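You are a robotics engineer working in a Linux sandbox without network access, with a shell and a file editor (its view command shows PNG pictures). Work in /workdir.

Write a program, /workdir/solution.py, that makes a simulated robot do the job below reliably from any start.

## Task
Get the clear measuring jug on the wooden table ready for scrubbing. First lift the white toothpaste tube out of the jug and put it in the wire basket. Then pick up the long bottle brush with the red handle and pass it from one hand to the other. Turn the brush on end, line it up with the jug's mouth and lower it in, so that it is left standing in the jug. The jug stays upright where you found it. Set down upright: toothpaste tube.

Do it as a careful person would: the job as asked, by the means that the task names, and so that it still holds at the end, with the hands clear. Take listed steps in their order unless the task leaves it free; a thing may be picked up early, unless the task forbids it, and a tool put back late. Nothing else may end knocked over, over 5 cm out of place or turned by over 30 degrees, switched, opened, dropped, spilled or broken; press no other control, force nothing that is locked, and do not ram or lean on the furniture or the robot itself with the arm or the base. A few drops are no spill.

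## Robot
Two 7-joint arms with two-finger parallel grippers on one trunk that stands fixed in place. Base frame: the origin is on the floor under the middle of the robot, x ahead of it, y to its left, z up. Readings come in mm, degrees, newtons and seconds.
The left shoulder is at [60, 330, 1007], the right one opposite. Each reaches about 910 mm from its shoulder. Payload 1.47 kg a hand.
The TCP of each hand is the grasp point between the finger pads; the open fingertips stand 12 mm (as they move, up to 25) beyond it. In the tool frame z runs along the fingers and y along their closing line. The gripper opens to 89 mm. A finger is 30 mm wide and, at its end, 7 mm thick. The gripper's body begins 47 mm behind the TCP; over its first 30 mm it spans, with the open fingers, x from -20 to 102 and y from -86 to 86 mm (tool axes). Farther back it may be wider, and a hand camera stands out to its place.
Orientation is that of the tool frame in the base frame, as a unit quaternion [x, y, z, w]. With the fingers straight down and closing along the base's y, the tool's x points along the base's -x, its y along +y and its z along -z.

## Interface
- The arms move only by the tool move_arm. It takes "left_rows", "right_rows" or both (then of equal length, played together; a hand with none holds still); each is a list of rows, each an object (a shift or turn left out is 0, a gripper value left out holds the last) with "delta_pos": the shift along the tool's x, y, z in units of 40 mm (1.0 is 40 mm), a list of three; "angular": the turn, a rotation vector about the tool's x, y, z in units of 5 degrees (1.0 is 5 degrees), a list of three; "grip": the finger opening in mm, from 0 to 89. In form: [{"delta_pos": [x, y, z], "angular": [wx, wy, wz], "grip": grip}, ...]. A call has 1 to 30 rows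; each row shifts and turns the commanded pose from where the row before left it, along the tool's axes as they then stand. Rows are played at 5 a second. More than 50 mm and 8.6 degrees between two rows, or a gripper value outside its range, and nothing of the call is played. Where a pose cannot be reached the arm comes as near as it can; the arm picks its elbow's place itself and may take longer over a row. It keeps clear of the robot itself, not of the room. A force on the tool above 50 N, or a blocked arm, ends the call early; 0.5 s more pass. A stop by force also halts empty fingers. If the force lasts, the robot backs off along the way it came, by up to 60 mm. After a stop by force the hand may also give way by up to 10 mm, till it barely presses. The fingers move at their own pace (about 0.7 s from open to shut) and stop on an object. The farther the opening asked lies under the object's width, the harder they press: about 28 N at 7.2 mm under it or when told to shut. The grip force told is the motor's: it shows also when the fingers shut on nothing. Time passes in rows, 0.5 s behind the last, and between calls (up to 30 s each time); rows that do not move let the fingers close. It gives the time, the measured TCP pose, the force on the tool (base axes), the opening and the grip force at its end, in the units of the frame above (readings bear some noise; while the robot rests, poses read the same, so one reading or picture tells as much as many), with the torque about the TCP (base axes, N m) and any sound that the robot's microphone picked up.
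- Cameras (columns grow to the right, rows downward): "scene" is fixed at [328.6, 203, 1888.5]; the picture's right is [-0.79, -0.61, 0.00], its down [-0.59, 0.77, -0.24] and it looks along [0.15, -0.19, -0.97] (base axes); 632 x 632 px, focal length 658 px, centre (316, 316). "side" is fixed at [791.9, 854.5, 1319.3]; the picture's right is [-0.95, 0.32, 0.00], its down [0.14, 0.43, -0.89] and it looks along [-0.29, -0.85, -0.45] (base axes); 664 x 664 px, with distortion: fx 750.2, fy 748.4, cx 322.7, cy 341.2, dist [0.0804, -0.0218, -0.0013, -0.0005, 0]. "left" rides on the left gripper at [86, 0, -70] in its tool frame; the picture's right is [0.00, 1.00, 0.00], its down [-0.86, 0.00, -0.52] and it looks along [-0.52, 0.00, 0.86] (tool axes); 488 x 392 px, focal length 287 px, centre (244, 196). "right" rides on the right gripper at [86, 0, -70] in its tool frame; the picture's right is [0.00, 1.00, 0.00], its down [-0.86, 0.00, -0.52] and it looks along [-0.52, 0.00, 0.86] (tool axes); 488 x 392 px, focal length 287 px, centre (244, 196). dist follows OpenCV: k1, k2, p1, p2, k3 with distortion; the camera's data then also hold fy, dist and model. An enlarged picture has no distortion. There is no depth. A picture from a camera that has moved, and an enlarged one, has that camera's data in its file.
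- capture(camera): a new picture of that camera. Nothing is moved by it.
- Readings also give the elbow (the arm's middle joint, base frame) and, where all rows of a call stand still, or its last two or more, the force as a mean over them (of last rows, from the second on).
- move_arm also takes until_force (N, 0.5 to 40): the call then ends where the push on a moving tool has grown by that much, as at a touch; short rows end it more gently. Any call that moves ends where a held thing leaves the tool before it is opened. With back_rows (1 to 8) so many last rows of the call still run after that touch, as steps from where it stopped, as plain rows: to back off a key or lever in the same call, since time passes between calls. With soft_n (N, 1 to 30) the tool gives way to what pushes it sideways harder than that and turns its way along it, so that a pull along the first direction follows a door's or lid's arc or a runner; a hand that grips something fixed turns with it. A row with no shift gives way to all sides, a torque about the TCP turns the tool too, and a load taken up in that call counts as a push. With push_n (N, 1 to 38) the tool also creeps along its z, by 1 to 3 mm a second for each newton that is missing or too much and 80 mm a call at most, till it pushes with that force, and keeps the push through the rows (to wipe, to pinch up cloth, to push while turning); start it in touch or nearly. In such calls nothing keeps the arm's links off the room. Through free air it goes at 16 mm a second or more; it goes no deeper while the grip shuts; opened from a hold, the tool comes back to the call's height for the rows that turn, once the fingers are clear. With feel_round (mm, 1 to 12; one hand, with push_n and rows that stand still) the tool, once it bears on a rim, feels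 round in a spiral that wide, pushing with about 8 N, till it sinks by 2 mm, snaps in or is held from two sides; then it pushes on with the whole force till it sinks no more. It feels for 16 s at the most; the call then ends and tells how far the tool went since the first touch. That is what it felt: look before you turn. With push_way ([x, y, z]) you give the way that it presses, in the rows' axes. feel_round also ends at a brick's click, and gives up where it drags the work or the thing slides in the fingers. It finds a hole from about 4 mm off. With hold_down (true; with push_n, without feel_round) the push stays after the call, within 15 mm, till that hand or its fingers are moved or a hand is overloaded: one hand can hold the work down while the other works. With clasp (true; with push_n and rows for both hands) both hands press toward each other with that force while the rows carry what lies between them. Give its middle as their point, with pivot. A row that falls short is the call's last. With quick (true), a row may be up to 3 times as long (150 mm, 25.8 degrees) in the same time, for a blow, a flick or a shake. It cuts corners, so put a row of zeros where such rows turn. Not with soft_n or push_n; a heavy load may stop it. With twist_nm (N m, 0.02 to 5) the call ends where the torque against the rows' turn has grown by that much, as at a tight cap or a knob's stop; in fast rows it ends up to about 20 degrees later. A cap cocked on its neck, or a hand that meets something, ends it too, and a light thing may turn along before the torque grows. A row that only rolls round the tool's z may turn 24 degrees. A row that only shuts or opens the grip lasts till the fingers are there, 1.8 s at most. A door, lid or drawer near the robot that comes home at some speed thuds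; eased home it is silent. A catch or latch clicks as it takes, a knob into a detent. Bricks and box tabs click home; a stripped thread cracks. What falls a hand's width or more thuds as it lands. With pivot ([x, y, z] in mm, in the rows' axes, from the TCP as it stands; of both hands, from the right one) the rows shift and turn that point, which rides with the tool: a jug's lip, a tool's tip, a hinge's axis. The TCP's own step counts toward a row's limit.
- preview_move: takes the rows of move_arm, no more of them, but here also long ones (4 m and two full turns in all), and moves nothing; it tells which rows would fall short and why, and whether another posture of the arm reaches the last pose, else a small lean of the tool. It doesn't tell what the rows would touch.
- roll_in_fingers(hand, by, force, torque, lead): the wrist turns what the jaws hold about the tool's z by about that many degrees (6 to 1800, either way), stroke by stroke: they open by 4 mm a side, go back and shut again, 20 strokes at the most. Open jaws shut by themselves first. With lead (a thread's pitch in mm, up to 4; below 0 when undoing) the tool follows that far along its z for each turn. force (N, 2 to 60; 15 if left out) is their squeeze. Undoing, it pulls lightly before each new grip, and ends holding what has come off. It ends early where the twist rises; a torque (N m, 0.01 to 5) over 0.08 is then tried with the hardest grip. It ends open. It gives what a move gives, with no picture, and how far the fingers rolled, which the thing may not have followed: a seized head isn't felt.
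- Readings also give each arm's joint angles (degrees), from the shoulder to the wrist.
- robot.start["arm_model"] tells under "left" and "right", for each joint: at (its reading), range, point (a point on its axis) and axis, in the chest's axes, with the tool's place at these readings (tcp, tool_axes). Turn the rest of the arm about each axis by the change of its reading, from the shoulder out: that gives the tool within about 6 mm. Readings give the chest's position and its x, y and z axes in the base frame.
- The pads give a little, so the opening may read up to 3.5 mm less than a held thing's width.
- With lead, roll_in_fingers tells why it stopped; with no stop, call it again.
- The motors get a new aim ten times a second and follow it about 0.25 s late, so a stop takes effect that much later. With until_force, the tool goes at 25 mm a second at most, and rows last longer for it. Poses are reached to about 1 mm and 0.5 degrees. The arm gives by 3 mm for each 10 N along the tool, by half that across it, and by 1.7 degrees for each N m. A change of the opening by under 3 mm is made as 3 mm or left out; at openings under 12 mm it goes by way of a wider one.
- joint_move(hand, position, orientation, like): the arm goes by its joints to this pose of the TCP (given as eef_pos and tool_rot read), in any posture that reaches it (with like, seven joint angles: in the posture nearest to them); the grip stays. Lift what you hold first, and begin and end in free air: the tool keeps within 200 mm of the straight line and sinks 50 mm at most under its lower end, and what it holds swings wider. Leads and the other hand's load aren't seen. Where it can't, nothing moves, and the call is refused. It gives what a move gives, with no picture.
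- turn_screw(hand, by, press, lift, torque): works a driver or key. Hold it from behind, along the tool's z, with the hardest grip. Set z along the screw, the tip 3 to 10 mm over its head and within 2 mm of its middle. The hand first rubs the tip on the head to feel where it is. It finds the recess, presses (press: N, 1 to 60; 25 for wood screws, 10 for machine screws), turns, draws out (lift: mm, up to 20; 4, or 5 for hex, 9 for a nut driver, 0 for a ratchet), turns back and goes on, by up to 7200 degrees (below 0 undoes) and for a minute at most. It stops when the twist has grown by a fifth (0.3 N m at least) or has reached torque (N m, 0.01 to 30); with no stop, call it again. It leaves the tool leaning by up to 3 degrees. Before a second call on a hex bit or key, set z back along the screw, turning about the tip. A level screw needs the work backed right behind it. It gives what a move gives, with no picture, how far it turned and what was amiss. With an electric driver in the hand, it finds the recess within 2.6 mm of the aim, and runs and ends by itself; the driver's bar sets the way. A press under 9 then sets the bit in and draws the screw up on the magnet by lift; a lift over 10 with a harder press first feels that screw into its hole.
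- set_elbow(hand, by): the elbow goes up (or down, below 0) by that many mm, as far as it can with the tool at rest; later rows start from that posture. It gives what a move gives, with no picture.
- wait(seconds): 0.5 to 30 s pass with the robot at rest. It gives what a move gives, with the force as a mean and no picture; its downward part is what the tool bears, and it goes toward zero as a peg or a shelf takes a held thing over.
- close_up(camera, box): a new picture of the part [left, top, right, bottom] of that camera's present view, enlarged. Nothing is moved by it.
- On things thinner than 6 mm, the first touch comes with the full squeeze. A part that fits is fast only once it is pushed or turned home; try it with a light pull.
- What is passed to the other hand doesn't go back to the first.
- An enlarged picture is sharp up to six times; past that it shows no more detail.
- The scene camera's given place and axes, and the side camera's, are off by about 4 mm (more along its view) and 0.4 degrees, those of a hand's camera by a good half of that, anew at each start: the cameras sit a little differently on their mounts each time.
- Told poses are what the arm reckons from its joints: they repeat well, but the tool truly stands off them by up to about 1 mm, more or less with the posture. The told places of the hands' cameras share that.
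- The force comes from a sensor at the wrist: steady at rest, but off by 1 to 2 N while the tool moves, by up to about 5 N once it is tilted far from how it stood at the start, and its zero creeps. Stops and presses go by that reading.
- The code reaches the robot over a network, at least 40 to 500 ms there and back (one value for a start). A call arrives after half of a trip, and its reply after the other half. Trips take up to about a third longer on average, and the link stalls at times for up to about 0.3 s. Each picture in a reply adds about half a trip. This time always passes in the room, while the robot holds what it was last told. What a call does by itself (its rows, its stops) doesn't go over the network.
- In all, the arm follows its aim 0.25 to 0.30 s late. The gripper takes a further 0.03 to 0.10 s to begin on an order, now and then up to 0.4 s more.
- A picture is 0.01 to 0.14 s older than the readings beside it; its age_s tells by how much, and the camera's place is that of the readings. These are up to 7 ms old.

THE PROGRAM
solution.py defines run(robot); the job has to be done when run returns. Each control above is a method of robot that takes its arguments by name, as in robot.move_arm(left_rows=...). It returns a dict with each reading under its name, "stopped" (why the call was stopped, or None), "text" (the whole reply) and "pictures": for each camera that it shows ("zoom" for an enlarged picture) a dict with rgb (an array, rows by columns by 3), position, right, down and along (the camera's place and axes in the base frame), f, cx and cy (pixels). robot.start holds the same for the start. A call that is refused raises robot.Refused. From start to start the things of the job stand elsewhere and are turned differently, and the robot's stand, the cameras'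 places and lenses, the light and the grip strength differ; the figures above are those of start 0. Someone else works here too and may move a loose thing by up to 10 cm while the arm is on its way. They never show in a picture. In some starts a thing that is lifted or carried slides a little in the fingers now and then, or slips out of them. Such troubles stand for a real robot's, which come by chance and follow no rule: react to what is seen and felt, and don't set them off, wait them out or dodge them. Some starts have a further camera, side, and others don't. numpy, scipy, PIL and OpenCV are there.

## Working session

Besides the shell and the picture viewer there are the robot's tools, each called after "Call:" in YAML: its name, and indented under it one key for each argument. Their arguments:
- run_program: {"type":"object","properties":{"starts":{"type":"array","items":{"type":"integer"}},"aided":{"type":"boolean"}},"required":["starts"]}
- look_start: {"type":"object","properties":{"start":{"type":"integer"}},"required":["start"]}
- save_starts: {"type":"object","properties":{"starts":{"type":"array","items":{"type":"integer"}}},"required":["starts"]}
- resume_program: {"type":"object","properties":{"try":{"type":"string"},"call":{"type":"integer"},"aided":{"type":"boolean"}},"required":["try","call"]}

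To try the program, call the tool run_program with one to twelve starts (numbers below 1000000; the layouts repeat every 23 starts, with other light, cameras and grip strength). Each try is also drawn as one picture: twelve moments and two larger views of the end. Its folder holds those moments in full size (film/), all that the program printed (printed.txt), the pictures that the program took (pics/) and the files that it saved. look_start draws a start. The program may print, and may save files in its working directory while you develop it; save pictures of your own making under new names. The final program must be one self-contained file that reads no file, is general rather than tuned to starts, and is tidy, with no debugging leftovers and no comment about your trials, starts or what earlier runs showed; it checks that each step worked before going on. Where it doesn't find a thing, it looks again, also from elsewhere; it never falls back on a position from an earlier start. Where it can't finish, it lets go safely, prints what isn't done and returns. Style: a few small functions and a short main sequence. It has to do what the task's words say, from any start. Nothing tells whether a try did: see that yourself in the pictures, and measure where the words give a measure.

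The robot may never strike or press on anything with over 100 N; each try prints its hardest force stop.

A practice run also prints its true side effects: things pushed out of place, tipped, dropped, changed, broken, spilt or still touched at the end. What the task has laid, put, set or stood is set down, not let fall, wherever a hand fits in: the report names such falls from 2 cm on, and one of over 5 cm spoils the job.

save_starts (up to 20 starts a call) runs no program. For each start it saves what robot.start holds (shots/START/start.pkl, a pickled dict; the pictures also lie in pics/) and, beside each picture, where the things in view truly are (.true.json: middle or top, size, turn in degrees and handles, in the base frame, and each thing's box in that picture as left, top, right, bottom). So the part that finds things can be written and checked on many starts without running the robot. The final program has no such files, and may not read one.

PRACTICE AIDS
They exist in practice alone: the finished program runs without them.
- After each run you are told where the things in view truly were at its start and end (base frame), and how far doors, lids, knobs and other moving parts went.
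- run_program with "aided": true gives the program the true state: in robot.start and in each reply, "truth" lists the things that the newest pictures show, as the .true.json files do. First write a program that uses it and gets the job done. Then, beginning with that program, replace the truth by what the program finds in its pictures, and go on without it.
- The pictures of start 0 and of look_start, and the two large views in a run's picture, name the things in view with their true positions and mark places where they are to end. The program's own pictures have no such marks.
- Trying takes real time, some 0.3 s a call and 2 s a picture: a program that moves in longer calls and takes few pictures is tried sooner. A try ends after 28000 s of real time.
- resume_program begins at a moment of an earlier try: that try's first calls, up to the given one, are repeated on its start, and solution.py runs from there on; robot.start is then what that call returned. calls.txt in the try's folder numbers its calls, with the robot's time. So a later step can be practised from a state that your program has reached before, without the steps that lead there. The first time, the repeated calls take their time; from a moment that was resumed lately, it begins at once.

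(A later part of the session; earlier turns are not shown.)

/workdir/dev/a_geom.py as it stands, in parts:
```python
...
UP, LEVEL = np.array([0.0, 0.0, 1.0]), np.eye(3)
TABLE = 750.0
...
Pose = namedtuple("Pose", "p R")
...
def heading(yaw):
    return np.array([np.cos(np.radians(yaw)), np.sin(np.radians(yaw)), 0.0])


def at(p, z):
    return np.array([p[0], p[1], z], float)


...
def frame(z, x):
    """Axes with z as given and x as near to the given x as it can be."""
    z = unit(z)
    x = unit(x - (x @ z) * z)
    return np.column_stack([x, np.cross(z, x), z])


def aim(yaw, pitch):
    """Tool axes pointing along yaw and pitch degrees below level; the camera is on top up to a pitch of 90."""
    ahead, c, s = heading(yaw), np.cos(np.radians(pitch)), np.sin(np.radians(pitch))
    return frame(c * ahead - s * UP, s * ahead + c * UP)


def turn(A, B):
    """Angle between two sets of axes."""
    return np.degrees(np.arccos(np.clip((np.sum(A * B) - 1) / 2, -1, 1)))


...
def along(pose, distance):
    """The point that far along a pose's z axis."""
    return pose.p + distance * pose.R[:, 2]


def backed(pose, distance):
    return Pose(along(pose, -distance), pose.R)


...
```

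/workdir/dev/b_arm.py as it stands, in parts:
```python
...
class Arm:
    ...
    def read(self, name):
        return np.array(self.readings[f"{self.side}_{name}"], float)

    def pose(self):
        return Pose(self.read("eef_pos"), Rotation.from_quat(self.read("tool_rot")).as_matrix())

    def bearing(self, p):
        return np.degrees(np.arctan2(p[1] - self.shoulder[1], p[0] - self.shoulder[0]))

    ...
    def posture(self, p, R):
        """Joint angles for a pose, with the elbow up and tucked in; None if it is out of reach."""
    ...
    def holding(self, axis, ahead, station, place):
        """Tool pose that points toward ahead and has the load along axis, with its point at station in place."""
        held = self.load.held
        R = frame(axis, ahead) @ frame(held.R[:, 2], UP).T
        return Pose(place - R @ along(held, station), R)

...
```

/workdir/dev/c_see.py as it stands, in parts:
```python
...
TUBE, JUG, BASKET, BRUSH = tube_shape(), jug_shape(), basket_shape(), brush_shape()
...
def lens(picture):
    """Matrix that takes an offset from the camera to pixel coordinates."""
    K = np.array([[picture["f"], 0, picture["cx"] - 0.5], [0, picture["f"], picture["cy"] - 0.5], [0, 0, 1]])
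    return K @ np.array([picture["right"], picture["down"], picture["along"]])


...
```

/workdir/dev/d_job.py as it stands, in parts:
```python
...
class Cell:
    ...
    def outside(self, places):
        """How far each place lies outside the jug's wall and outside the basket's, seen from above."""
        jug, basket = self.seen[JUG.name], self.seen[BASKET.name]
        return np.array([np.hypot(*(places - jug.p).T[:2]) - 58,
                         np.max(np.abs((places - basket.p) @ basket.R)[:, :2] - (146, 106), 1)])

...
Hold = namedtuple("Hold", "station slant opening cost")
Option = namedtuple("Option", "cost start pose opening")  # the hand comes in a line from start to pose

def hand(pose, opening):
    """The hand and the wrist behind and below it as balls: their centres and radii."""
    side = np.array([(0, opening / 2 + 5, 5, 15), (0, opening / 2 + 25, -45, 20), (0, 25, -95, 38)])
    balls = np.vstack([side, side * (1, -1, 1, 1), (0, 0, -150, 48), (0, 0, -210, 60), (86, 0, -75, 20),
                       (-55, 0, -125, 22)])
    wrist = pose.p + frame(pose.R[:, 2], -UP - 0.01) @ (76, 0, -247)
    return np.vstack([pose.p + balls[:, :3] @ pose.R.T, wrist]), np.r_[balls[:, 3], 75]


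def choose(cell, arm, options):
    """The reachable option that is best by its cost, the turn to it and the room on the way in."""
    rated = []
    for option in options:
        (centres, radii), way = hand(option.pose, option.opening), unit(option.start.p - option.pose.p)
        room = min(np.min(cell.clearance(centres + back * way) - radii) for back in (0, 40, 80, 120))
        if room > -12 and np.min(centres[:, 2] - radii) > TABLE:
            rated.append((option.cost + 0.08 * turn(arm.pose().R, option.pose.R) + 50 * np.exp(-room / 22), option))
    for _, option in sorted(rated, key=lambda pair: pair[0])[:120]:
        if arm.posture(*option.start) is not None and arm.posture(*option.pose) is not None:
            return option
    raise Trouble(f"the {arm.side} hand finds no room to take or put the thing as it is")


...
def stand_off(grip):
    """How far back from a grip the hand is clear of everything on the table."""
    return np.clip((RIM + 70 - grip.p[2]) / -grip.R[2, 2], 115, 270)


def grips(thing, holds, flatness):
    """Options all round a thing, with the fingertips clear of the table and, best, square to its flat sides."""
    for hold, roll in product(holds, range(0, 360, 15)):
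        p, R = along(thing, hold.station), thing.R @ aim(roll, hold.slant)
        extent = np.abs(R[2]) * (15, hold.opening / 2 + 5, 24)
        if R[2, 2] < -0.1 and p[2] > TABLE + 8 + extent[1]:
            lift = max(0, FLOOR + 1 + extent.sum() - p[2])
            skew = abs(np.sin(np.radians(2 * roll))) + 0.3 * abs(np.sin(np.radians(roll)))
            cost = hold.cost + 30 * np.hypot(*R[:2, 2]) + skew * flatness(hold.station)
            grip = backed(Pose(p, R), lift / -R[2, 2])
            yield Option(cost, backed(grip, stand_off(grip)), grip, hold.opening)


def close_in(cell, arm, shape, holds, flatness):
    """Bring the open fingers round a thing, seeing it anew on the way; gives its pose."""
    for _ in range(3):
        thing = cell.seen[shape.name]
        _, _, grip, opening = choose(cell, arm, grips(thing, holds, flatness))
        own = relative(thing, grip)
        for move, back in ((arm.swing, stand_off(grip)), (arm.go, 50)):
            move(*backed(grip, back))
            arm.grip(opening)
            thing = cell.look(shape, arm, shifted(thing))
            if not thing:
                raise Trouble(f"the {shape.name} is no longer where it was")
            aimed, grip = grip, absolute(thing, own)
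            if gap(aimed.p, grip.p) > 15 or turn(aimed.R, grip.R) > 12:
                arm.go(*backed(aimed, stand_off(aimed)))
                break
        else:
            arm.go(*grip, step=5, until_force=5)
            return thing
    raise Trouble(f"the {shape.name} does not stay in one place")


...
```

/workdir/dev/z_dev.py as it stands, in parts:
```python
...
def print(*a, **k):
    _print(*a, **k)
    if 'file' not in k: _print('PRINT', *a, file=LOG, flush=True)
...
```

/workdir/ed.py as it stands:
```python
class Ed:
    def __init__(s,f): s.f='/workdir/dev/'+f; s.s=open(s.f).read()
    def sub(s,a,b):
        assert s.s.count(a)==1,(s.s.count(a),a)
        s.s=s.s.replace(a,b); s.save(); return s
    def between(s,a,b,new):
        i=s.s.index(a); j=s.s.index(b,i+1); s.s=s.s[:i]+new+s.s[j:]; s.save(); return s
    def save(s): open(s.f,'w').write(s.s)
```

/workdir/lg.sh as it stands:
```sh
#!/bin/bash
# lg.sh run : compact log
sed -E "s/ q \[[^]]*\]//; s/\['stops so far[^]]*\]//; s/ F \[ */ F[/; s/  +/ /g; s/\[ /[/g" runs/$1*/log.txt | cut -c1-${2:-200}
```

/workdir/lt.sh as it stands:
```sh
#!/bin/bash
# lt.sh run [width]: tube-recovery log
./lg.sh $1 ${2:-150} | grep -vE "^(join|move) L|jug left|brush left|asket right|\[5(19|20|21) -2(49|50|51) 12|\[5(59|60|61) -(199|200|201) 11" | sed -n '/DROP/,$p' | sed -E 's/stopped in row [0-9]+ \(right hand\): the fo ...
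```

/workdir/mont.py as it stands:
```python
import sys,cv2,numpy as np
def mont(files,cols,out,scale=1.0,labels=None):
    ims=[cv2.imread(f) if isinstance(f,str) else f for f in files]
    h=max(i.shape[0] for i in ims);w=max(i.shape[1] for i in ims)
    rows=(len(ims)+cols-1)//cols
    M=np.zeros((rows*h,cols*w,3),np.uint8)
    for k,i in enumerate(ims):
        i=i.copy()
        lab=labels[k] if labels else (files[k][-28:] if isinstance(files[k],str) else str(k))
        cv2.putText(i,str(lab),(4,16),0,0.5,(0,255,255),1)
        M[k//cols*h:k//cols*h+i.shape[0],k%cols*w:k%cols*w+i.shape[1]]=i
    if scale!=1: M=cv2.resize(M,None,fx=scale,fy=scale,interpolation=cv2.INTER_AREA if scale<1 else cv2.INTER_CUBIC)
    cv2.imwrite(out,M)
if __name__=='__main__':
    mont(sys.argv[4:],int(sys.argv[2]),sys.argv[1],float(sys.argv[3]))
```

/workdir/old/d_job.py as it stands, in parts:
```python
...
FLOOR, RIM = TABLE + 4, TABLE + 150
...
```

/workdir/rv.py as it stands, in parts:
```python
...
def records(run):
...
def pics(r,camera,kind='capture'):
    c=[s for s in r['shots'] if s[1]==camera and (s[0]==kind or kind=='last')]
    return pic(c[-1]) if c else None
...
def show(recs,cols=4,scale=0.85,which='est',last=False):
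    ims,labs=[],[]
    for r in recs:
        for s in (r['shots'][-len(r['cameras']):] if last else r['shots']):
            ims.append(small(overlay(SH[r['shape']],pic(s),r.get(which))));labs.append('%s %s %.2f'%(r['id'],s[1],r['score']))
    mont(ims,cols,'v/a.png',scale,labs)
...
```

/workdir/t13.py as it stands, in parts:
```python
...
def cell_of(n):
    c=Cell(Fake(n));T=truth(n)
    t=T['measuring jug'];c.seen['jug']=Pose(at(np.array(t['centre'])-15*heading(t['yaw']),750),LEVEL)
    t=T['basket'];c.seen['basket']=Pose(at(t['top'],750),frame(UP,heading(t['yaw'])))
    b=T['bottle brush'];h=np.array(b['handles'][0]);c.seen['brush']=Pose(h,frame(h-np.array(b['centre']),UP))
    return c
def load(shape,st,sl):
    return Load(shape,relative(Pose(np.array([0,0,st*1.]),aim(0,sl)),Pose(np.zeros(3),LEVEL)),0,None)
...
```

```bash
cd /workdir && python3 - <<'EOF'
from rv import *
a=records('runs/024_start21');b=records('runs/024_start19')
show([a[10],a[11],a[13],a[15],b[10],b[11],b[12]],cols=3,scale=0.9,last=True)
EOF
```

```text
(no output)
```

View /workdir/v/a.png

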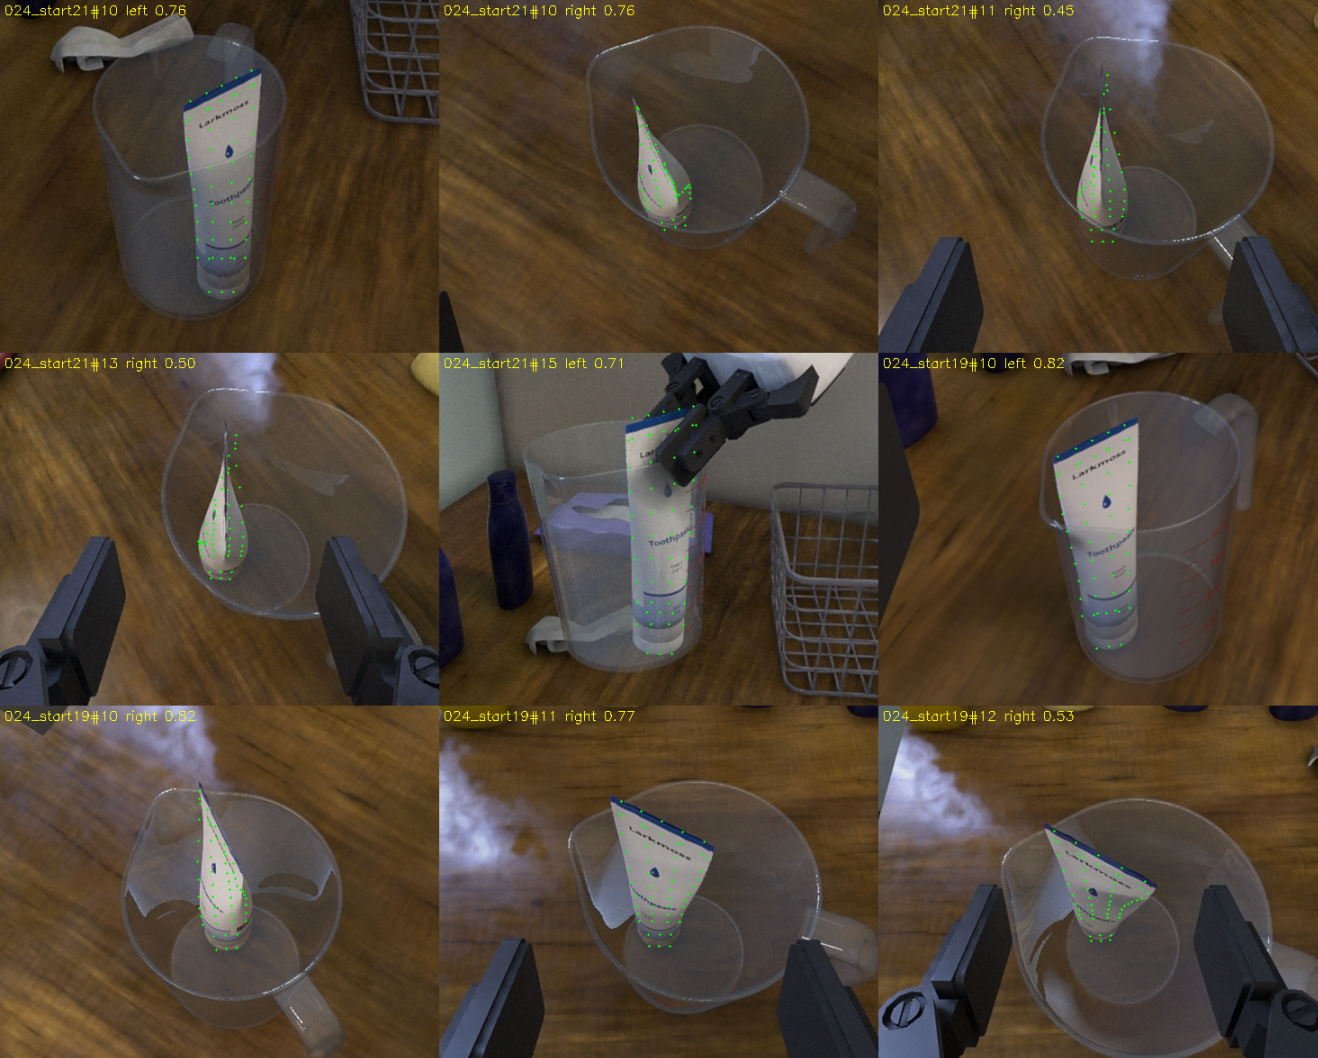

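```bash
cd /workdir && ./lt.sh 024_start16 140 | cut -c1-130 | head -120
```

```text
PRINT DROP way 0.56 [674. -180. 1092.]
move R t46 [674 -180 1092] y-7 p30 F[-0.1 -0.1 -0.6] op 88.7 0.2 ['heard: thud']
PRINT move_tube: test drop
move R t47 [614 -172 1127] y-7 p30 F[-0.1 0.4 -0.2] op 88.4 0.1 
join R t69 [596 -205 1100] y13 p45 F[0. 0.5 -0.5] op 88.7 0.1 
SPOT#10 tube left+right t72 0.33/0.87/0.95 ok p [732 -175 772] tilt 97 (true 96) err [0 3 1] 0deg
CHOSE cost 74 room 21 [753. -182. 782.] z [12.3 -7.3 -99. ] x [93.3 -33.2 14. ] 0.7s
join R t79 [730 -168 969] y-31 p82 F[0.1 0.1 0. ] op 88.7 0.1 
move R t80 [730 -168 969] y-31 p82 F[0.1 0.2 -0.4] op 55.6 0.1 
SPOT#11 tube right t80 0.65/0.64 ok p [727 -178 772] tilt 97 (true 96) err [-5 0 1] 0deg
move R t83 [745 -176 848] y-37 p80 F[-1.1 5.7 17.4] op 57.6 5.2 
PRINT move_tube: the right hand fell short of [742. -182. 831.]
move R t85 [745 -176 848] y-39 p80 F[0.3 0.3 -0.1] op 71.6 0.1 
move R t88 [743 -187 984] y-30 p82 F[0.1 -0.1 -0.2] op 71.6 0.0 
join R t110 [629 -200 1100] y13 p45 F[0. 0.1 -0.4] op 71.6 0.0 
SPOT#15 tube left+right t113 0.39/0.88/0.98 ok p [728 -175 775] tilt 96 (true 96) err [-3 3 5] 0deg
CHOSE cost 75 room 5 [750. -183. 782.] z [13.6 -9. -98.7] x [93.2 -32.7 15.8] 1.9s
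join R t121 [724 -166 970] y-35 p81 F[0.4 -0.2 -0.4] op 71.6 0.0 
move R t122 [724 -166 970] y-34 p81 F[0.1 -0.3 -0.3] op 55.6 0.0 
SPOT#16 tube right t122 0.59/0.59 ok p [728 -180 775] tilt 96 (true 96) err [-3 -1 5] 0deg
move R t125 [744 -183 832] y-32 p80 F[0.1 0. -0.3] op 55.6 0.1 
SPOT#17 tube right t125 0.56/0.56 ok p [731 -179 775] tilt 96 (true 96) err [1 0 5] 0deg
move R t128 [753 -186 782] y-32 p80 F[-0.2 -0.1 -0.3] op 55.6 0.1 
move R t130 [753 -186 783] y-35 p80 F[-0.6 0. 1.8] op 38.9 24.6 
move R t132 [753 -187 966] y-32 p81 F[0.1 0. -1.4] op 38.9 25.2 
SPOT#18 tube left t132 0.43/0.64 ok p [749 -186 956] tilt 101 (true 97) err [17 -6 -4] 0deg WRONG
PRINT move_tube: the right hand finds no room to take or put the thing as it is
CHOSE cost 88 room 122 [495. 35. 791.] z [17.8 -29.5 -93.9] x [48.5 -80.4 34.5] 0.5s
join R t142 [495 36 1000] y-58 p70 F[-0.1 -0.1 -2. ] op 38.9 24.4 
move R t144 [494 35 841] y-59 p70 F[-0.1 -0.1 -1.8] op 38.9 25.4 
wait R t145 [494 35 841] y-59 p70 F[-0.3 0.1 -1.5] op 38.9 25.3 
move R t149 [494 35 781] y-59 p70 F[0. 0.1 -1.5] op 38.9 24.8 TOUCH
wait R t150 [494 35 782] y-59 p70 F[-0.1 0. -1.6] op 38.9 24.4 
move R t151 [494 35 780] y-59 p70 F[-0.2 -0.2 -1.5] op 38.9 24.8 TOUCH
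wait R t152 [494 35 779] y-59 p70 F[0. -0.1 -1.6] op 38.9 24.7 
move R t153 [494 35 779] y-59 p70 F[0.2 -0.3 -0.6] op 38.9 25.1 TOUCH
wait R t155 [494 35 779] y-59 p70 F[0.5 -0.1 -0.4] op 38.9 24.9 
move R t156 [494 35 779] y-59 p70 F[0.1 -0.2 -0.3] op 71.6 0.1 
move R t160 [494 35 1000] y-59 p70 F[0.2 -0.2 -0.7] op 71.6 0.1 
join R t177 [530 70 1099] y41 p70 F[0.1 0.1 -0.8] op 71.6 0.3 
SPOT#22 tube left+right t179 0.36/0.89/0.98 ok p [483 57 772] tilt 95 (true 96) err [-2 5 3] 0deg
CHOSE cost 37 room 43 [512. 10. 784.] z [-27.3 47.7 -83.5] x [43.1 -71.5 -55. ] 0.3s
join R t185 [573 -97 970] y120 p57 F[0.3 -0.4 -0.6] op 71.6 0.0 
move R t186 [573 -97 970] y120 p57 F[0.3 -0.1 -0.4] op 55.6 0.2 
SPOT#23 tube right t186 0.70/0.70 ok p [485 51 772] tilt 95 (true 96) err [-1 -2 3] 0deg
move R t189 [526 -21 825] y120 p57 F[0.3 -0.5 -0.5] op 55.6 0.0 
SPOT#24 tube right t189 0.65/0.65 ok p [483 52 772] tilt 95 (true 96) err [-2 0 3] 0deg
move R t192 [512 5 783] y120 p57 F[0.1 -0.2 -0.4] op 55.6 0.0 
move R t194 [512 5 784] y120 p57 F[0.4 -0.1 -0.3] op 41.6 24.9 
move R t197 [511 3 999] y120 p57 F[0.3 -0.3 -1.8] op 41.6 24.8 
SPOT#25 tube left t197 0.60/0.63 ok p [477 61 964] tilt 86 (true 97) err [-6 9 -7] 0deg WRONG
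CHOSE cost 14 room -10 [613. -377. 823.] z [79.6 -6.8 -60.2] x [59.9 -5.1 79.9] 0.2s
join R t201 [613 -377 1070] y-5 p37 F[-0.1 0.1 -1.8] op 41.6 25.0 
SPOT#26 asket left+right t206 0.22/0.30/0.31 ok p [631 -351 750] tilt 0 (true 0) err [32 5 0] 0deg WRONG
SPOT#27 tube left t206 0.52/0.53 NONE p [650 -380 1008] tilt 1 (true 10) err [16 -1 -4] 0deg
CHOSE cost 14 room -10 [646. -352. 823.] z [79.8 -3. -60.2] x [60.1 -2.3 79.9] 0.2s
join R t210 [645 -352 1070] y-2 p37 F[-0.1 -0.2 -1.5] op 41.6 24.9 
REFUSED joint_move left [531.7 -78.9 1140. ] it found no way there; nothing moved
SPOT#28 asket left+right t212 0.21/0.24/0.22 NONE p [631 -351 750] tilt 0 (true 0) err [32 5 0] 0deg
SPOT#29 tube left t212 0.57/0.58 ok p [668 -353 1010] tilt 6 (true 10) err [9 0 -2] 0deg
CHOSE cost 47 room -8 [512. -347. 812.] z [85.7 -3.2 -51.4] x [51.4 -1.9 85.8] 0.2s
join R t216 [512 -346 1070] y-2 p31 F[0.2 0.1 -2. ] op 41.6 24.7 
SPOT#30 asket left+right t216 0.21/0.24/0.23 NONE p [631 -355 750] tilt 0 (true 0) err [32 1 0] 0deg
SPOT#31 tube left t216 0.57/0.61 ok p [526 -347 1012] tilt 5 (true 4) err [1 1 -2] 5deg
CHOSE cost 60 room -3 [522. -371. 810.] z [83.8 -31.7 -44.3] x [41.5 -15.7 89.6] 0.6s
join R t222 [522 -371 1070] y-21 p26 F[0.1 0. -1.7] op 41.6 24.8 
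SPOT#32 asket left+right t222 0.23/0.27/0.27 ok p [632 -352 750] tilt 0 (true 0) err [33 4 0] 0deg WRONG
SPOT#33 tube left t222 0.52/0.55 NONE p [548 -381 1015] tilt 4 (true 1) err [4 -1 -1] 4deg
wait R t226 [522 -371 1070] y-21 p26 F[-0.2 0. -1.9] op 41.6 24.6 
move R t228 [522 -371 1038] y-20 p26 F[0. -0.1 -0.6] op 28.8 1.7 stopped in row 9 (right hand): the held thing left the tool; the 
wait R t229 [522 -372 1038] y-20 p26 F[-0.1 0.1 -0.5] op 0.0 19.5 
PRINT move_tube: the toothpaste tube slipped out of the right hand
move R t230 [522 -371 1038] y-20 p26 F[-0.3 -0.1 -0.4] op 44.5 0.1 
move R t232 [463 -349 1068] y-20 p26 F[-0.1 0. -0.5] op 44.5 0.0 
join R t254 [591 -384 1099] y-6 p70 F[0.2 -0.6 -0.5] op 44.5 0.1 
SPOT#37 tube left+right t257 0.47/0.74/0.75 ok p [559 -437 769] tilt 94 (true 96) err [1 -1 -3] 0deg
CHOSE cost 72 room 12 [533. -371. 781.] z [-0.3 -7.6 -99.7] x [-37.4 92.5 -6.9] 0.2s
join R t264 [533 -356 970] y-91 p86 F[0.3 -0.3 -0.1] op 44.5 0.2 
move R t265 [533 -356 970] y-91 p86 F[0.2 -0.1 -0.2] op 55.6 0.0 
SPOT#38 tube right t265 0.89/0.89 ok p [557 -439 769] tilt 94 (true 96) err [0 -3 -3] 0deg
move R t268 [532 -370 830] y-95 p86 F[-0.3 -0.1 -0.4] op 55.6 0.0 
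SPOT#39 tube right t268 0.69/0.69 ok p [560 -441 769] tilt 94 (true 96) err [2 -6 -3] 0deg
move R t271 [534 -375 782] y-91 p86 F[0.2 -0.1 -0.2] op 55.6 0.1 
move R t272 [534 -376 782] y-91 p86 F[-0.3 -0.4 -0.1] op 43.9 24.7 
move R t275 [534 -375 1014] y-93 p86 F[0. -0.1 -2. ] op 43.9 25.6 
SPOT#40 tube left t275 0.68/0.68 ok p [550 -420 969] tilt 79 (true 96) err [-7 14 -14] 0deg WRONG
PRINT move_tube: the right hand finds no room to take or put the thing as it is
CHOSE cost 87 room 92 [513. -45. 815.] z [2.5 -26. -96.5] x [-9.1 96.1 -26.1] 0.3s
join R t283 [553 -236 1011] y-83 p82 F[-1.1 7.3 -1.2] op 0.0 12.6 stopped (right hand): the held thing left the tool; the commande
move R t284 [555 -250 1012] y-83 p81 F[0.1 -0.3 0.1] op 44.8 0.1 
move R t286 [551 -226 1080] y-83 p81 F[0.2 -0.5 -0.5] op 44.8 0.0 
join R t302 [616 -281 1100] y5 p70 F[0.3 -0.4 -0.2] op 44.8 0.1 
SPOT#44 tube left+right t305 0.44/0.83/0.91 ok p [542 -263 781] tilt 96 (true 96) err [2 7 7] 0deg
CHOSE cost 73 room 10 [544. -288. 782.] z [2.8 9.9 -99.5] x [-8.7 99.2 9.6] 0.2s
join R t312 [538 -307 970] y73 p84 F[0.1 -0.4 -0.3] op 44.8 0.1 
move R t313 [538 -307 970] y73 p84 F[0.3 -0.4 -0.2] op 55.6 0.0 
SPOT#45 tube right t313 0.94/0.93 ok p [538 -266 781] tilt 96 (true 96) err [-1 4 7] 0deg
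move R t316 [539 -296 832] y75 p84 F[-0.1 -0.3 -0.5] op 55.6 0.1 
SPOT#46 tube right t316 0.87/0.87 ok p [539 -257 781] tilt 96 (true 96) err [-3 12 7] 0deg WRONG
move R t320 [540 -285 792] y74 p84 F[0. 0.4 0.7] op 55.6 0.1 TOUCH
PRINT move_tube: TOUCH
move R t321 [541 -285 792] y75 p84 F[3.2 0.8 0.2] op 71.3 0.0 
move R t325 [538 -285 1000] y74 p84 F[0.4 -0.5 -0.3] op 71.6 0.2 
join R t349 [588 -250 1100] y9 p70 F[0.1 0. -0.2] op 71.6 0.0 
SPOT#50 tube left+right t352 0.38/0.83/0.93 ok p [540 -267 773] tilt 95 (true 96) err [1 2 -1] 0deg
CHOSE cost 73 room 11 [542. -293. 781.] z [-2. 9.2 -99.6] x [-7.4 99.3 9.3] 0.2s
join R t358 [546 -310 970] y101 p85 F[0.3 -0.1 -0.3] op 71.6 0.1 
move R t360 [546 -310 970] y102 p85 F[0.1 -0.2 -0.1] op 55.6 0.0 
SPOT#51 tube right t360 0.95/0.97 ok p [535 -268 773] tilt 95 (true 96) err [-1 1 -1] 0deg
move R t362 [539 -298 830] y103 p85 F[0.6 0.1 0. ] op 55.6 0.0 
SPOT#52 tube right t362 0.87/0.87 ok p [536 -268 773] tilt 95 (true 96) err [-1 1 -1] 0deg
move R t365 [539 -295 796] y105 p84 F[0.8 0.4 0.8] op 55.6 0.1 TOUCH
PRINT move_tube: TOUCH
move R t366 [539 -295 797] y106 p85 F[0.6 1. 0.8] op 71.6 0.1 
move R t370 [538 -295 1000] y105 p85 F[0. -0.2 -0.3] op 71.6 0.0 
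join R t390 [586 -261 1100] y8 p70 F[0.2 -0.1 -0.4] op 71.6 0.0 
SPOT#56 tube left+right t393 0.39/0.87/0.96 ok p [537 -268 772] tilt 95 (true 96) err [0 1 -1] 0deg
CHOSE cost 73 room 13 [541. -314. 781.] z [2.1 9.6 -99.5] x [-10.1 99.1 9.3] 0.2s
join R t400 [537 -332 970] y76 p84 F[0. 0.2 -0.2] op 71.6 0.1 
move R t401 [537 -332 970] y76 p84 F[0. 0. -0.5] op 55.6 0.2 
```

```bash
cd /workdir && ./lt.sh 024_start18 140 | cut -c1-130 | head -50; echo; ./lt.sh 024_start20 140 | cut -c1-130 | head -32
```

```text
PRINT DROP way 0.55 [642. -102. 1092.]
move R t41 [642 -102 1091] y3 p34 F[-0.4 -1.4 -0.5] op 88.7 0.2 ['heard: thud']
PRINT move_tube: test drop
move R t42 [585 -104 1130] y3 p34 F[-0.5 -1.3 -0.7] op 88.7 0.0 
join R t61 [552 -140 1100] y21 p45 F[-0.4 -1. -0.5] op 88.7 0.1 
SPOT#10 tube left+right t64 0.39/0.80/0.88 ok p [684 -119 768] tilt 95 (true 96) err [0 -3 -1] 0deg
CHOSE cost 75 room 39 [773. -136. 782.] z [17.8 -1. -98.4] x [96.6 -18.7 17.7] 0.8s
join R t71 [739 -133 970] y-4 p80 F[-0.3 -0.3 -0.1] op 88.7 0.0 
move R t72 [740 -134 970] y-4 p80 F[-0.1 -0.5 0. ] op 71.6 0.0 
SPOT#11 tube right t72 0.90/0.90 ok p [683 -120 768] tilt 95 (true 96) err [-1 -4 -1] 0deg
move R t75 [763 -137 831] y-3 p80 F[-0.2 -0.4 0. ] op 71.6 0.0 
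SPOT#12 tube right t75 0.87/0.87 ok p [681 -121 768] tilt 95 (true 96) err [-3 -3 -1] 0deg
move R t78 [770 -136 783] y-2 p80 F[-0.2 -0.3 0.2] op 71.6 0.1 
move R t80 [770 -136 783] y-2 p80 F[-0.5 -0.2 0.1] op 46.0 26.0 
move R t83 [736 -135 969] y-2 p80 F[-0.5 -0.4 -1.7] op 46.0 24.9 
SPOT#13 tube left t83 0.55/0.65 ok p [652 -119 947] tilt 90 (true 90) err [1 -2 1] 0deg
PRINT move_tube: the right hand finds no room to take or put the thing as it is
CHOSE cost 111 room 77 [538. 83. 801.] z [10.8 -12.7 -98.6] x [64. -75. 16.6] 0.3s
join R t91 [537 83 1000] y-49 p80 F[0.2 -0.1 -1.3] op 46.0 25.0 
move R t93 [538 83 852] y-50 p80 F[0.2 -0.1 -0.6] op 46.0 25.0 
wait R t94 [537 83 851] y-51 p80 F[0. -0.3 -1.2] op 46.0 25.7 
move R t98 [537 83 789] y-51 p80 F[0. -0.3 -1.5] op 45.6 25.0 TOUCH
wait R t99 [537 83 790] y-51 p80 F[-0.2 -0.2 -1.3] op 45.6 24.9 
move R t100 [537 83 784] y-50 p80 F[0. -0.4 -0.3] op 45.6 24.6 TOUCH
wait R t102 [537 83 784] y-50 p80 F[0. -0.4 -0.1] op 45.6 24.3 
move R t103 [537 83 784] y-50 p80 F[-0.1 -0.5 -0.1] op 72.0 0.1 
move R t106 [537 83 1000] y-50 p80 F[-0.2 -0.4 0. ] op 72.0 0.1 
join R t121 [415 74 1100] y49 p45 F[-0.5 -0.6 -0.2] op 72.0 0.2 
SPOT#17 tube left+right t123 0.33/0.84/0.92 ok p [483 154 771] tilt 95 (true 96) err [-2 0 2] 0deg
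CHOSE cost 73 room 118 [498. 133. 781.] z [-2.8 8.5 -99.6] x [-59.2 80.1 8.5] 0.4s
join R t130 [504 117 970] y108 p85 F[-0.1 0.1 0.2] op 72.0 0.2 
move R t130 [504 117 970] y108 p85 F[-0.1 0. 0.1] op 56.0 0.0 
SPOT#18 tube right t130 0.92/0.96 ok p [484 154 771] tilt 95 (true 96) err [0 1 2] 0deg
move R t133 [501 128 830] y111 p85 F[0. 0.4 0. ] op 56.0 0.1 
SPOT#19 tube right t133 0.85/0.85 ok p [483 155 771] tilt 95 (true 96) err [-2 2 2] 0deg
move R t136 [499 134 782] y108 p85 F[0.1 0.2 0. ] op 56.0 0.0 
move R t138 [499 134 782] y107 p85 F[0. 0. 0.2] op 38.0 26.3 
move R t141 [499 134 971] y108 p85 F[0.1 0.6 -1.3] op 38.0 25.7 
SPOT#20 tube left t141 0.43/0.43 NONE p [457 189 963] tilt 97 (true 96) err [-27 34 2] 0deg
PRINT move_tube: the right hand finds no room to take or put the thing as it is
CHOSE cost 111 room 118 [498. 129. 793.] z [0.2 -0.2 -100. ] x [-64.9 76. -0.3] 0.3s
join R t146 [498 130 1000] y-115 p90 F[0. -0.2 -1.2] op 38.0 26.1 
move R t148 [498 129 843] y0 p90 F[-0.1 -0.2 -1.1] op 38.0 26.1 
wait R t150 [498 129 843] y-115 p90 F[0. -0.3 -1.4] op 38.0 25.7 
move R t154 [498 129 781] y-115 p90 F[0. 0. -0.9] op 38.0 25.7 TOUCH
wait R t155 [498 129 782] y-115 p90 F[-0.1 0. -1.1] op 38.0 25.9 
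move R t156 [499 129 781] y-25 p90 F[0. 0.1 -0.1] op 38.0 25.8 TOUCH
wait R t157 [499 129 781] y-115 p90 F[-0.2 0. 0.1] op 38.0 26.2 
move R t158 [499 129 781] y-115 p90 F[-0.1 -0.1 0.1] op 72.0 0.0 
move R t162 [498 130 999] y-25 p90 F[-0.1 -0.2 0.4] op 72.0 0.1 

PRINT DROP way 0.74 [648. -223. 1092.]
move R t54 [648 -224 1092] y-5 p35 F[0.2 0.2 -0.1] op 88.7 0.0 ['heard: thud']
PRINT move_tube: test drop
move R t56 [591 -218 1132] y-5 p35 F[-0.1 -0.3 -0.1] op 88.7 0.1 
join R t83 [549 -245 1100] y10 p45 F[0.6 -0.3 -0.3] op 88.7 0.0 
SPOT#10 tube left+right t86 0.39/0.86/0.93 ok p [664 -201 771] tilt 96 (true 96) err [0 -1 -4] 0deg
PRINT move_tube: the right hand finds no room to take or put the thing as it is
move R t94 [500 -254 1149] y10 p45 F[0.5 0. 0.1] op 88.7 0.1 
join R t119 [566 -222 1100] y12 p45 F[0. -0.4 -0.1] op 88.7 0.1 
SPOT#14 tube left+right t122 0.46/0.85/0.94 ok p [664 -200 770] tilt 95 (true 96) err [0 -1 -4] 0deg
PRINT move_tube: the right hand finds no room to take or put the thing as it is
move R t130 [518 -232 1149] y12 p45 F[-0.3 -0.6 -0.1] op 88.7 0.0 
join R t154 [567 -222 1100] y12 p45 F[0.3 -0.8 -0.2] op 88.7 0.2 
SPOT#18 tube left+right t157 0.45/0.85/0.95 ok p [662 -197 777] tilt 96 (true 96) err [-2 3 2] 0deg
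CHOSE cost 85 room 4 [658. -225. 793.] z [44. 20.4 -87.5] x [-23.3 96.6 10.8] 0.2s
join R t166 [569 -266 970] y25 p61 F[0.3 -0.2 0.1] op 88.7 0.0 
move R t168 [569 -266 970] y25 p61 F[0.4 -0.2 0.1] op 56.0 0.1 
SPOT#19 tube right t168 0.96/0.96 ok p [670 -196 777] tilt 96 (true 96) err [5 3 2] 0deg
move R t172 [642 -234 836] y24 p61 F[-0.1 -0.3 0. ] op 56.0 0.0 
SPOT#20 tube right t172 0.74/0.74 ok p [668 -195 777] tilt 96 (true 96) err [3 4 2] 0deg
move R t176 [659 -226 805] y25 p61 F[-0.2 -0.3 0.9] op 56.0 0.1 TOUCH
PRINT move_tube: TOUCH
move R t177 [658 -227 805] y24 p61 F[-2.4 -0.7 0.7] op 71.9 0.1 
move R t181 [658 -226 1000] y24 p61 F[-0.1 -0.6 -0.1] op 71.9 0.1 
join R t208 [570 -216 1100] y13 p45 F[0.3 -0.4 0. ] op 71.9 0.0 
SPOT#24 tube left+right t211 0.48/0.87/0.93 ok p [666 -200 771] tilt 96 (true 96) err [0 -1 -3] 0deg
PRINT move_tube: the right hand finds no room to take or put the thing as it is
move R t218 [521 -227 1149] y13 p45 F[0.7 -0.7 -0.3] op 71.9 0.1 
join R t243 [569 -221 1101] y12 p45 F[0.4 -0.4 0. ] op 71.9 0.1 
SPOT#28 tube left+right t246 0.45/0.87/0.95 ok p [664 -195 782] tilt 96 (true 96) err [-3 4 7] 0deg
CHOSE cost 89 room 4 [671. -267. 793.] z [41.7 19.8 -88.7] x [22.6 -96.8 -11. ] 0.2s
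join R t254 [587 -306 970] y25 p62 F[0.2 -0.3 -0.3] op 71.9 0.0 
```

```bash
cd /workdir && grep -h "asket" runs/024_start*/log.txt | grep -E "SPOT" | awk '{print}' | cut -c1-130 | grep -E "WRONG|NONE" | head -20; grep "asket right" runs/024_start16/log.txt | head -4; python3 - <<'EOF'
from rv import *
a=records('runs/024_start16');b=records('runs/024_start18')
show([a[9],a[26],a[28],a[18],a[25],a[40],b[20],a[27]],cols=4,scale=0.8,last=True)
EOF
```

```text
SPOT#26 asket left+right t206 0.22/0.30/0.31 ok p [ 631 -351  750] tilt 0 (true 0) err [32  5  0] 0deg WRONG
SPOT#28 asket left+right t212 0.21/0.24/0.22 NONE p [ 631 -351  750] tilt 0 (true 0) err [32  5  0] 0deg
SPOT#30 asket left+right t216 0.21/0.24/0.23 NONE p [ 631 -355  750] tilt 0 (true 0) err [32  1  0] 0deg
SPOT#32 asket left+right t222 0.23/0.27/0.27 ok p [ 632 -352  750] tilt 0 (true 0) err [33  4  0] 0deg WRONG
SPOT#2 asket right t13 0.62/0.68 ok p [ 601 -348  750] tilt 0 (true 0) err [0 2 0] 0deg
SPOT#9 asket right t63 0.59/0.59/0.62 ok p [ 601 -373  750] tilt 0 (true 0) err [  0 -23   0] 0deg
SPOT#14 asket right t104 0.59/0.59/0.63 ok p [ 599 -354  750] tilt 0 (true 0) err [0 1 0] 1deg
SPOT#21 asket right t172 0.56/0.57/0.57 ok p [ 598 -377  750] tilt 0 (true 0) err [ -1 -21   0] 1deg
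```

View /workdir/v/a.png

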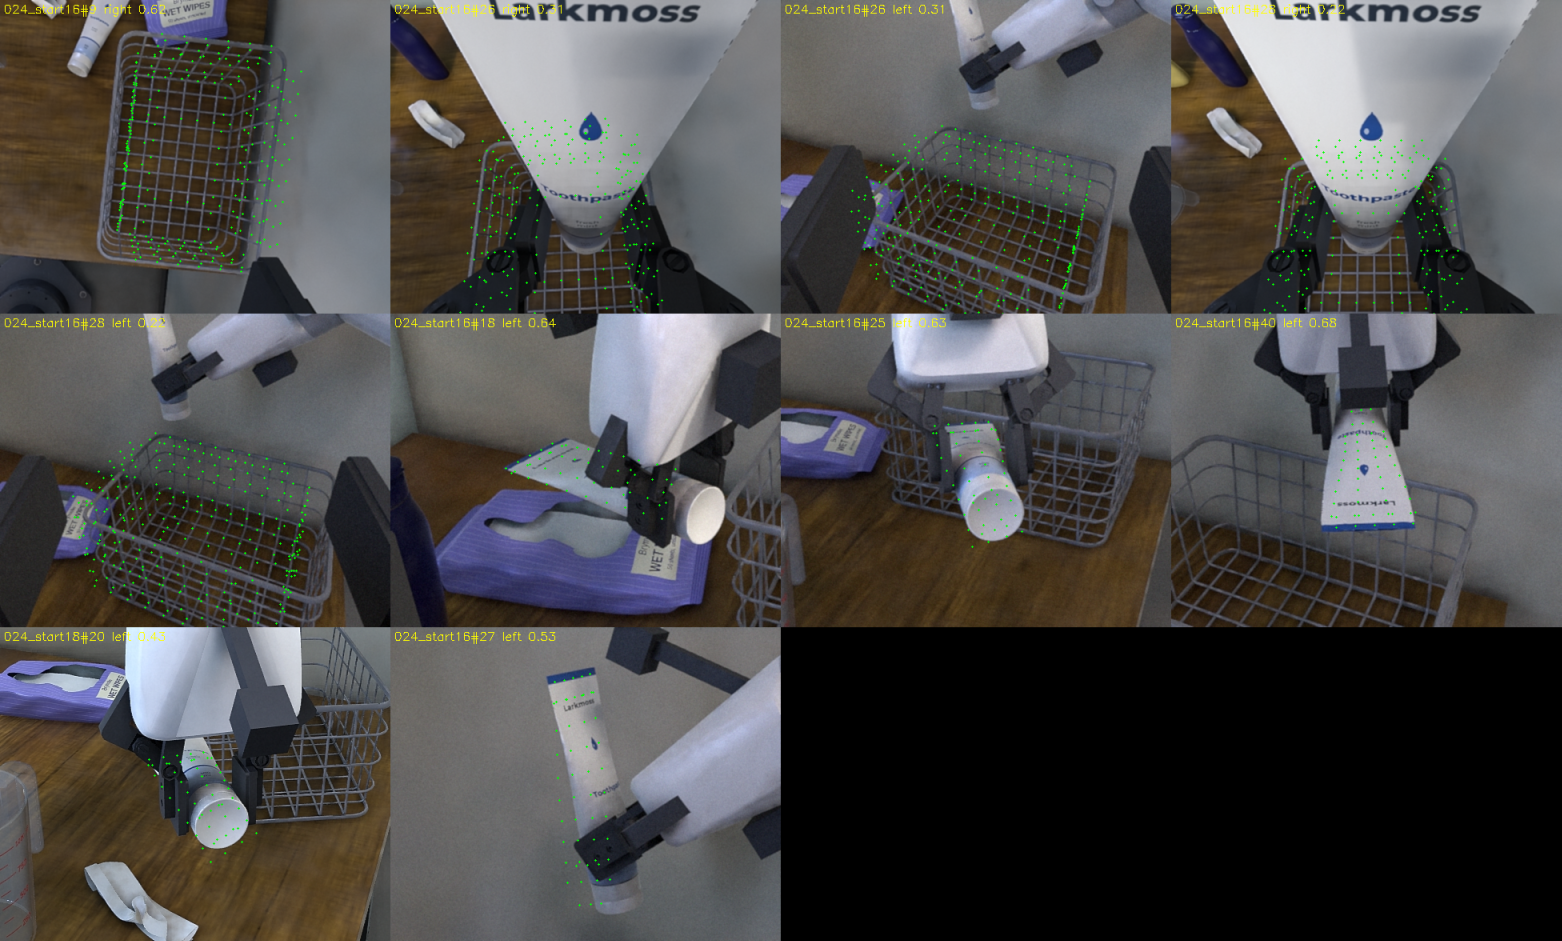

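```bash
cd /workdir && cat > t14.py <<'EOF'
from rv import *
exec(open('dev/b_arm.py').read()+open('dev/d_job.py').read())
a=records('runs/024_start16');b=records('runs/024_start18')
def balls(o):
    side=[(x, o/2+4, z, 5) for x in (-11,11) for z in (18,-10)]+[(0,o/2+12,-22,15),(0,o/2+24,-52,17),(0,22,-85,32),(0,18,-120,35)]
    side=np.array(side,float)
    return np.vstack([side,side*(1,-1,1,1),(0,0,-160,42),(0,0,-210,50),(88,0,-78,18),(70,0,-97,12),(50,0,-110,12),(-50,0,-135,20)])
ims=[]
for r,p,o,kind in ((a[27],(613,-377,1070),41.6,'capture'),(a[40],(534,-375,1014),43.9,'capture'),(a[25],(511,3,999),41.6,'capture'),(b[20],(499,134,971),38,'capture'),(a[29],(645,-352,1070),41.6,'last'),(a[18],(753,-187,966),39,'capture')):
    P=pics(r,'left',kind);R=r['searches'][0].axes;im=cv2.resize(P['rgb'][:,:,::-1].copy(),None,fx=1.5,fy=1.5,interpolation=cv2.INTER_CUBIC)
    im=np.clip(im*1.5,0,255).astype(np.uint8)
    for B in balls(o):
        u=lens(P)@(np.array(p)+R@B[:3]-P['position'])
        cv2.circle(im,tuple(int(v) for v in 1.5*u[:2]/u[2]),int(1.5*B[3]*P['f']/u[2]),(0,255,0),1)
    ims.append(im[:420,60:660])
mont(ims,3,'v/a.png',0.9)
EOF
python3 t14.py
```

```text
(no output)
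```

View /workdir/v/a.png

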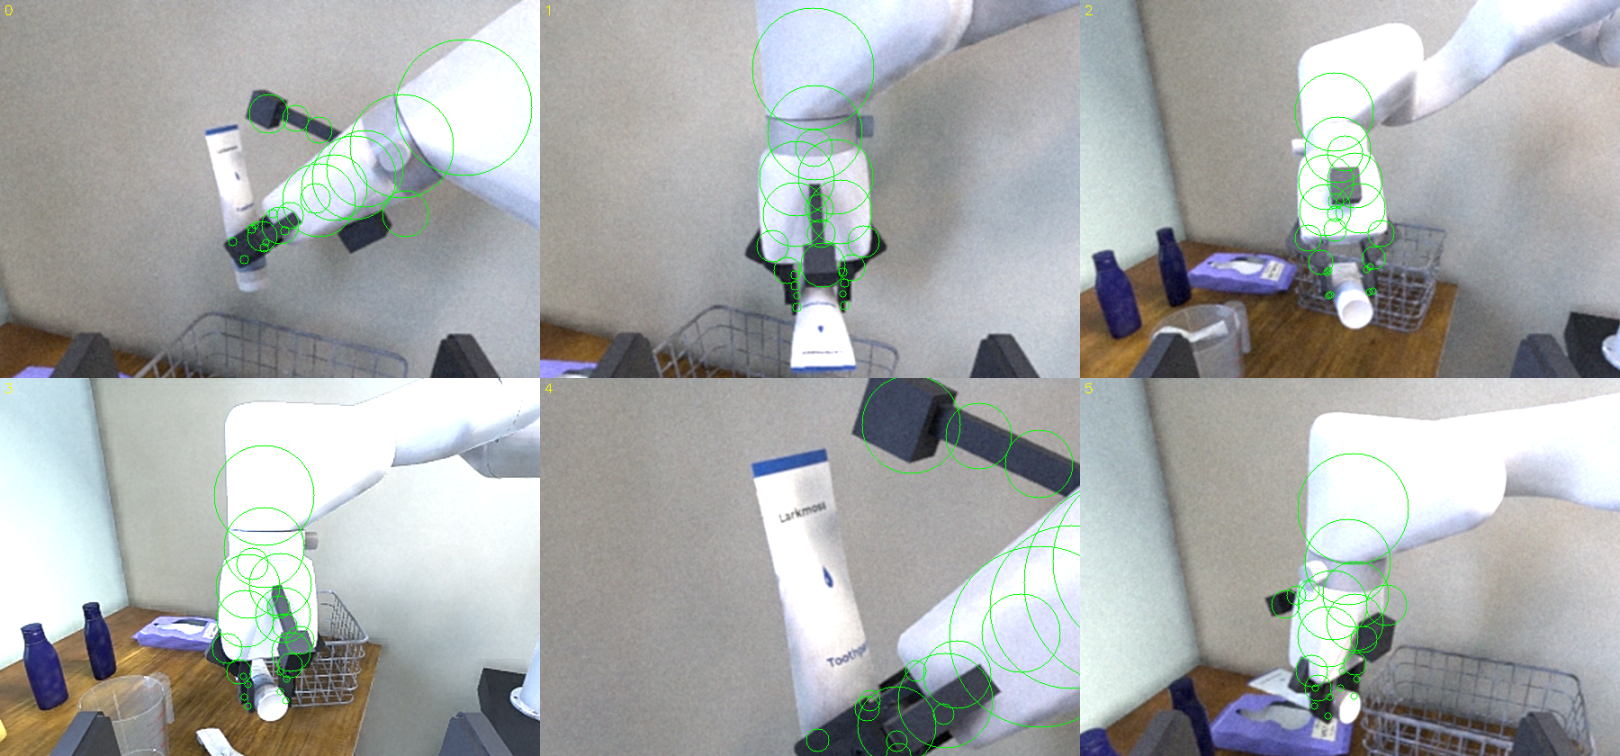

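```bash
cd /workdir && python3 - <<'EOF'
from ed import Ed
d=Ed('d_job.py')
d.between('def hand(pose','def choose(','''def hand(pose, opening):
    """The hand as balls, their centres and radii: the two fingertips first, the wrist last."""
    y = opening / 2
    side = [(0, y + 4, 18, 4), (11, y + 4, 18, 4), (-11, y + 4, 18, 4), (11, y + 4, -5, 4), (-11, y + 4, -5, 4),
            (0, y + 12, -22, 15), (0, y + 29, -50, 18), (0, 32, -60, 23), (0, 22, -95, 35)]
    balls = np.array([np.multiply(ball, (1, sign, 1, 1)) for ball in side for sign in (1, -1)] + [
        (0, 0, -150, 48), (0, 0, -210, 56), (88, 0, -78, 21), (70, 0, -97, 15), (50, 0, -110, 15), (-48, 0, -100, 22)])
    wrist = pose.p + frame(pose.R[:, 2], -UP - 0.01) @ (76, 0, -247)
    return np.vstack([pose.p + balls[:, :3] @ pose.R.T, wrist]), np.r_[balls[:, 3], 68]


''')
d.sub('''        if room > -12 and np.min(centres[:, 2] - radii) > TABLE:
            rated.append((option.cost + 0.08 * turn(arm.pose().R, option.pose.R) + 50 * np.exp(-room / 22), option))
''','''        astride = centres[0, 2] < RIM and np.any(np.prod(cell.outside(centres[:2]), 1) < 0)
        if room > -3 and np.min(centres[:, 2] - radii) > TABLE and not astride:
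            rated.append((option.cost + 0.08 * turn(arm.pose().R, option.pose.R) + 50 * np.exp(-room / 15), option))
''')
d.between('def grips(','def close_in','''def grips(thing, holds, flatness):
    """Options all round a thing, with the fingertips clear of the table; if it is flat, best by its edges."""
    for hold, roll in product(holds, range(0, 360, 15)):
        p, R = along(thing, hold.station), thing.R @ aim(roll, hold.slant)
        flat, (c, s, _) = flatness(hold.station), np.abs(heading(roll))
        opening = hold.opening - flat * (1 - c)
        extent = np.abs(R[2]) * (15, opening / 2 + 5, 24)
        if R[2, 2] < -0.1 and p[2] > TABLE + 8 + extent[1]:
            grip = backed(Pose(p, R), max(0, FLOOR + 1 + extent.sum() - p[2]) / -R[2, 2])
            cost = hold.cost + 30 * np.hypot(*R[:2, 2]) + flat * s * (1 + 2 * c)
            yield Option(cost, backed(grip, stand_off(grip)), grip, opening)


''')
EOF
cat > t15.py <<'EOF'
from t13 import *
c=cell_of(11);a=c.right
def lying(x,y,yaw):
    z=heading(yaw)*np.cos(np.radians(6))-UP*np.sin(np.radians(6))
    return Pose(at((x,y),770)-90*heading(yaw),frame(z,UP))
for sl in (28,140):
  print('slant',sl,'sides',list(range(-180,180,30)))
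  for x,y in ((510,-340),(510,-100),(510,100),(510,250),(600,-300),(600,0),(600,200),(700,-300),(700,-100),(700,100)):
    row=[]
    for side in range(-180,180,30):
        t=lying(x,y,a.bearing((x,y))+side)
        o=min(grips(t,[Hold(70,sl,56,0)],lambda s:1),key=lambda o:o.cost)
        row.append('x' if a.posture(*o.pose) is not None and a.posture(*o.start) is not None else '.')
    a.load=load(TUBE,70,sl);up=[a.posture(*a.holding(UP,heading(a.bearing((x,y))+s),0,at((x,y),750))) is not None for s in (-40,-20,0,20,40)]
    print((x,y),' '.join(row),'  upright',''.join('x' if u else '.' for u in up))
print(a.limits)
EOF
OMP_NUM_THREADS=1 python3 t15.py
```

```text
slant 28 sides [-180, -150, -120, -90, -60, -30, 0, 30, 60, 90, 120, 150]
(510, -340) x x x x x . . . x x x x   upright xx..x
(510, -100) x x x x x . . . x x x x   upright xxxxx
(510, 100) x x x x . . . . . x x x   upright xxxxx
(510, 250) x x x . . . . . . . x x   upright xxxxx
(600, -300) x x x x . . . . . x x x   upright xxxxx
(600, 0) x x x x . . . . . x x x   upright xxxxx
(600, 200) x x x . . . . . . . x x   upright xxxxx
(700, -300) . x x x . . . . . x x x   upright xxxxx
(700, -100) x x x . . . . . . . x x   upright xxxxx
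(700, 100) x x x . . . . . . . x x   upright xxxxx
slant 140 sides [-180, -150, -120, -90, -60, -30, 0, 30, 60, 90, 120, 150]
(510, -340) . x x x . . . . . x x x   upright xxxxx
(510, -100) . x x x . . . . . x x x   upright xxxxx
(510, 100) x x x . . . . . . . x x   upright xxxxx
(510, 250) x x x . . . . . . . x x   upright xxxxx
(600, -300) x x x x . . . . . x x x   upright xxxxx
(600, 0) x x x . . . . . . . x x   upright xxxxx
(600, 200) x x x . . . . . . . x x   upright xxxxx
(700, -300) x x x . . . . . . . x x   upright xxxxx
(700, -100) x x x . . . . . . . x x   upright xxxxx
(700, 100) x x x . . . . . . . x x   upright xxxxx
[[-175.  175.]
 [-116.  118.]
 [-175.  175.]
 [  -3.  181.]
 [-175.  175.]
 [ -95.  178.]
 [-175.  175.]]
```

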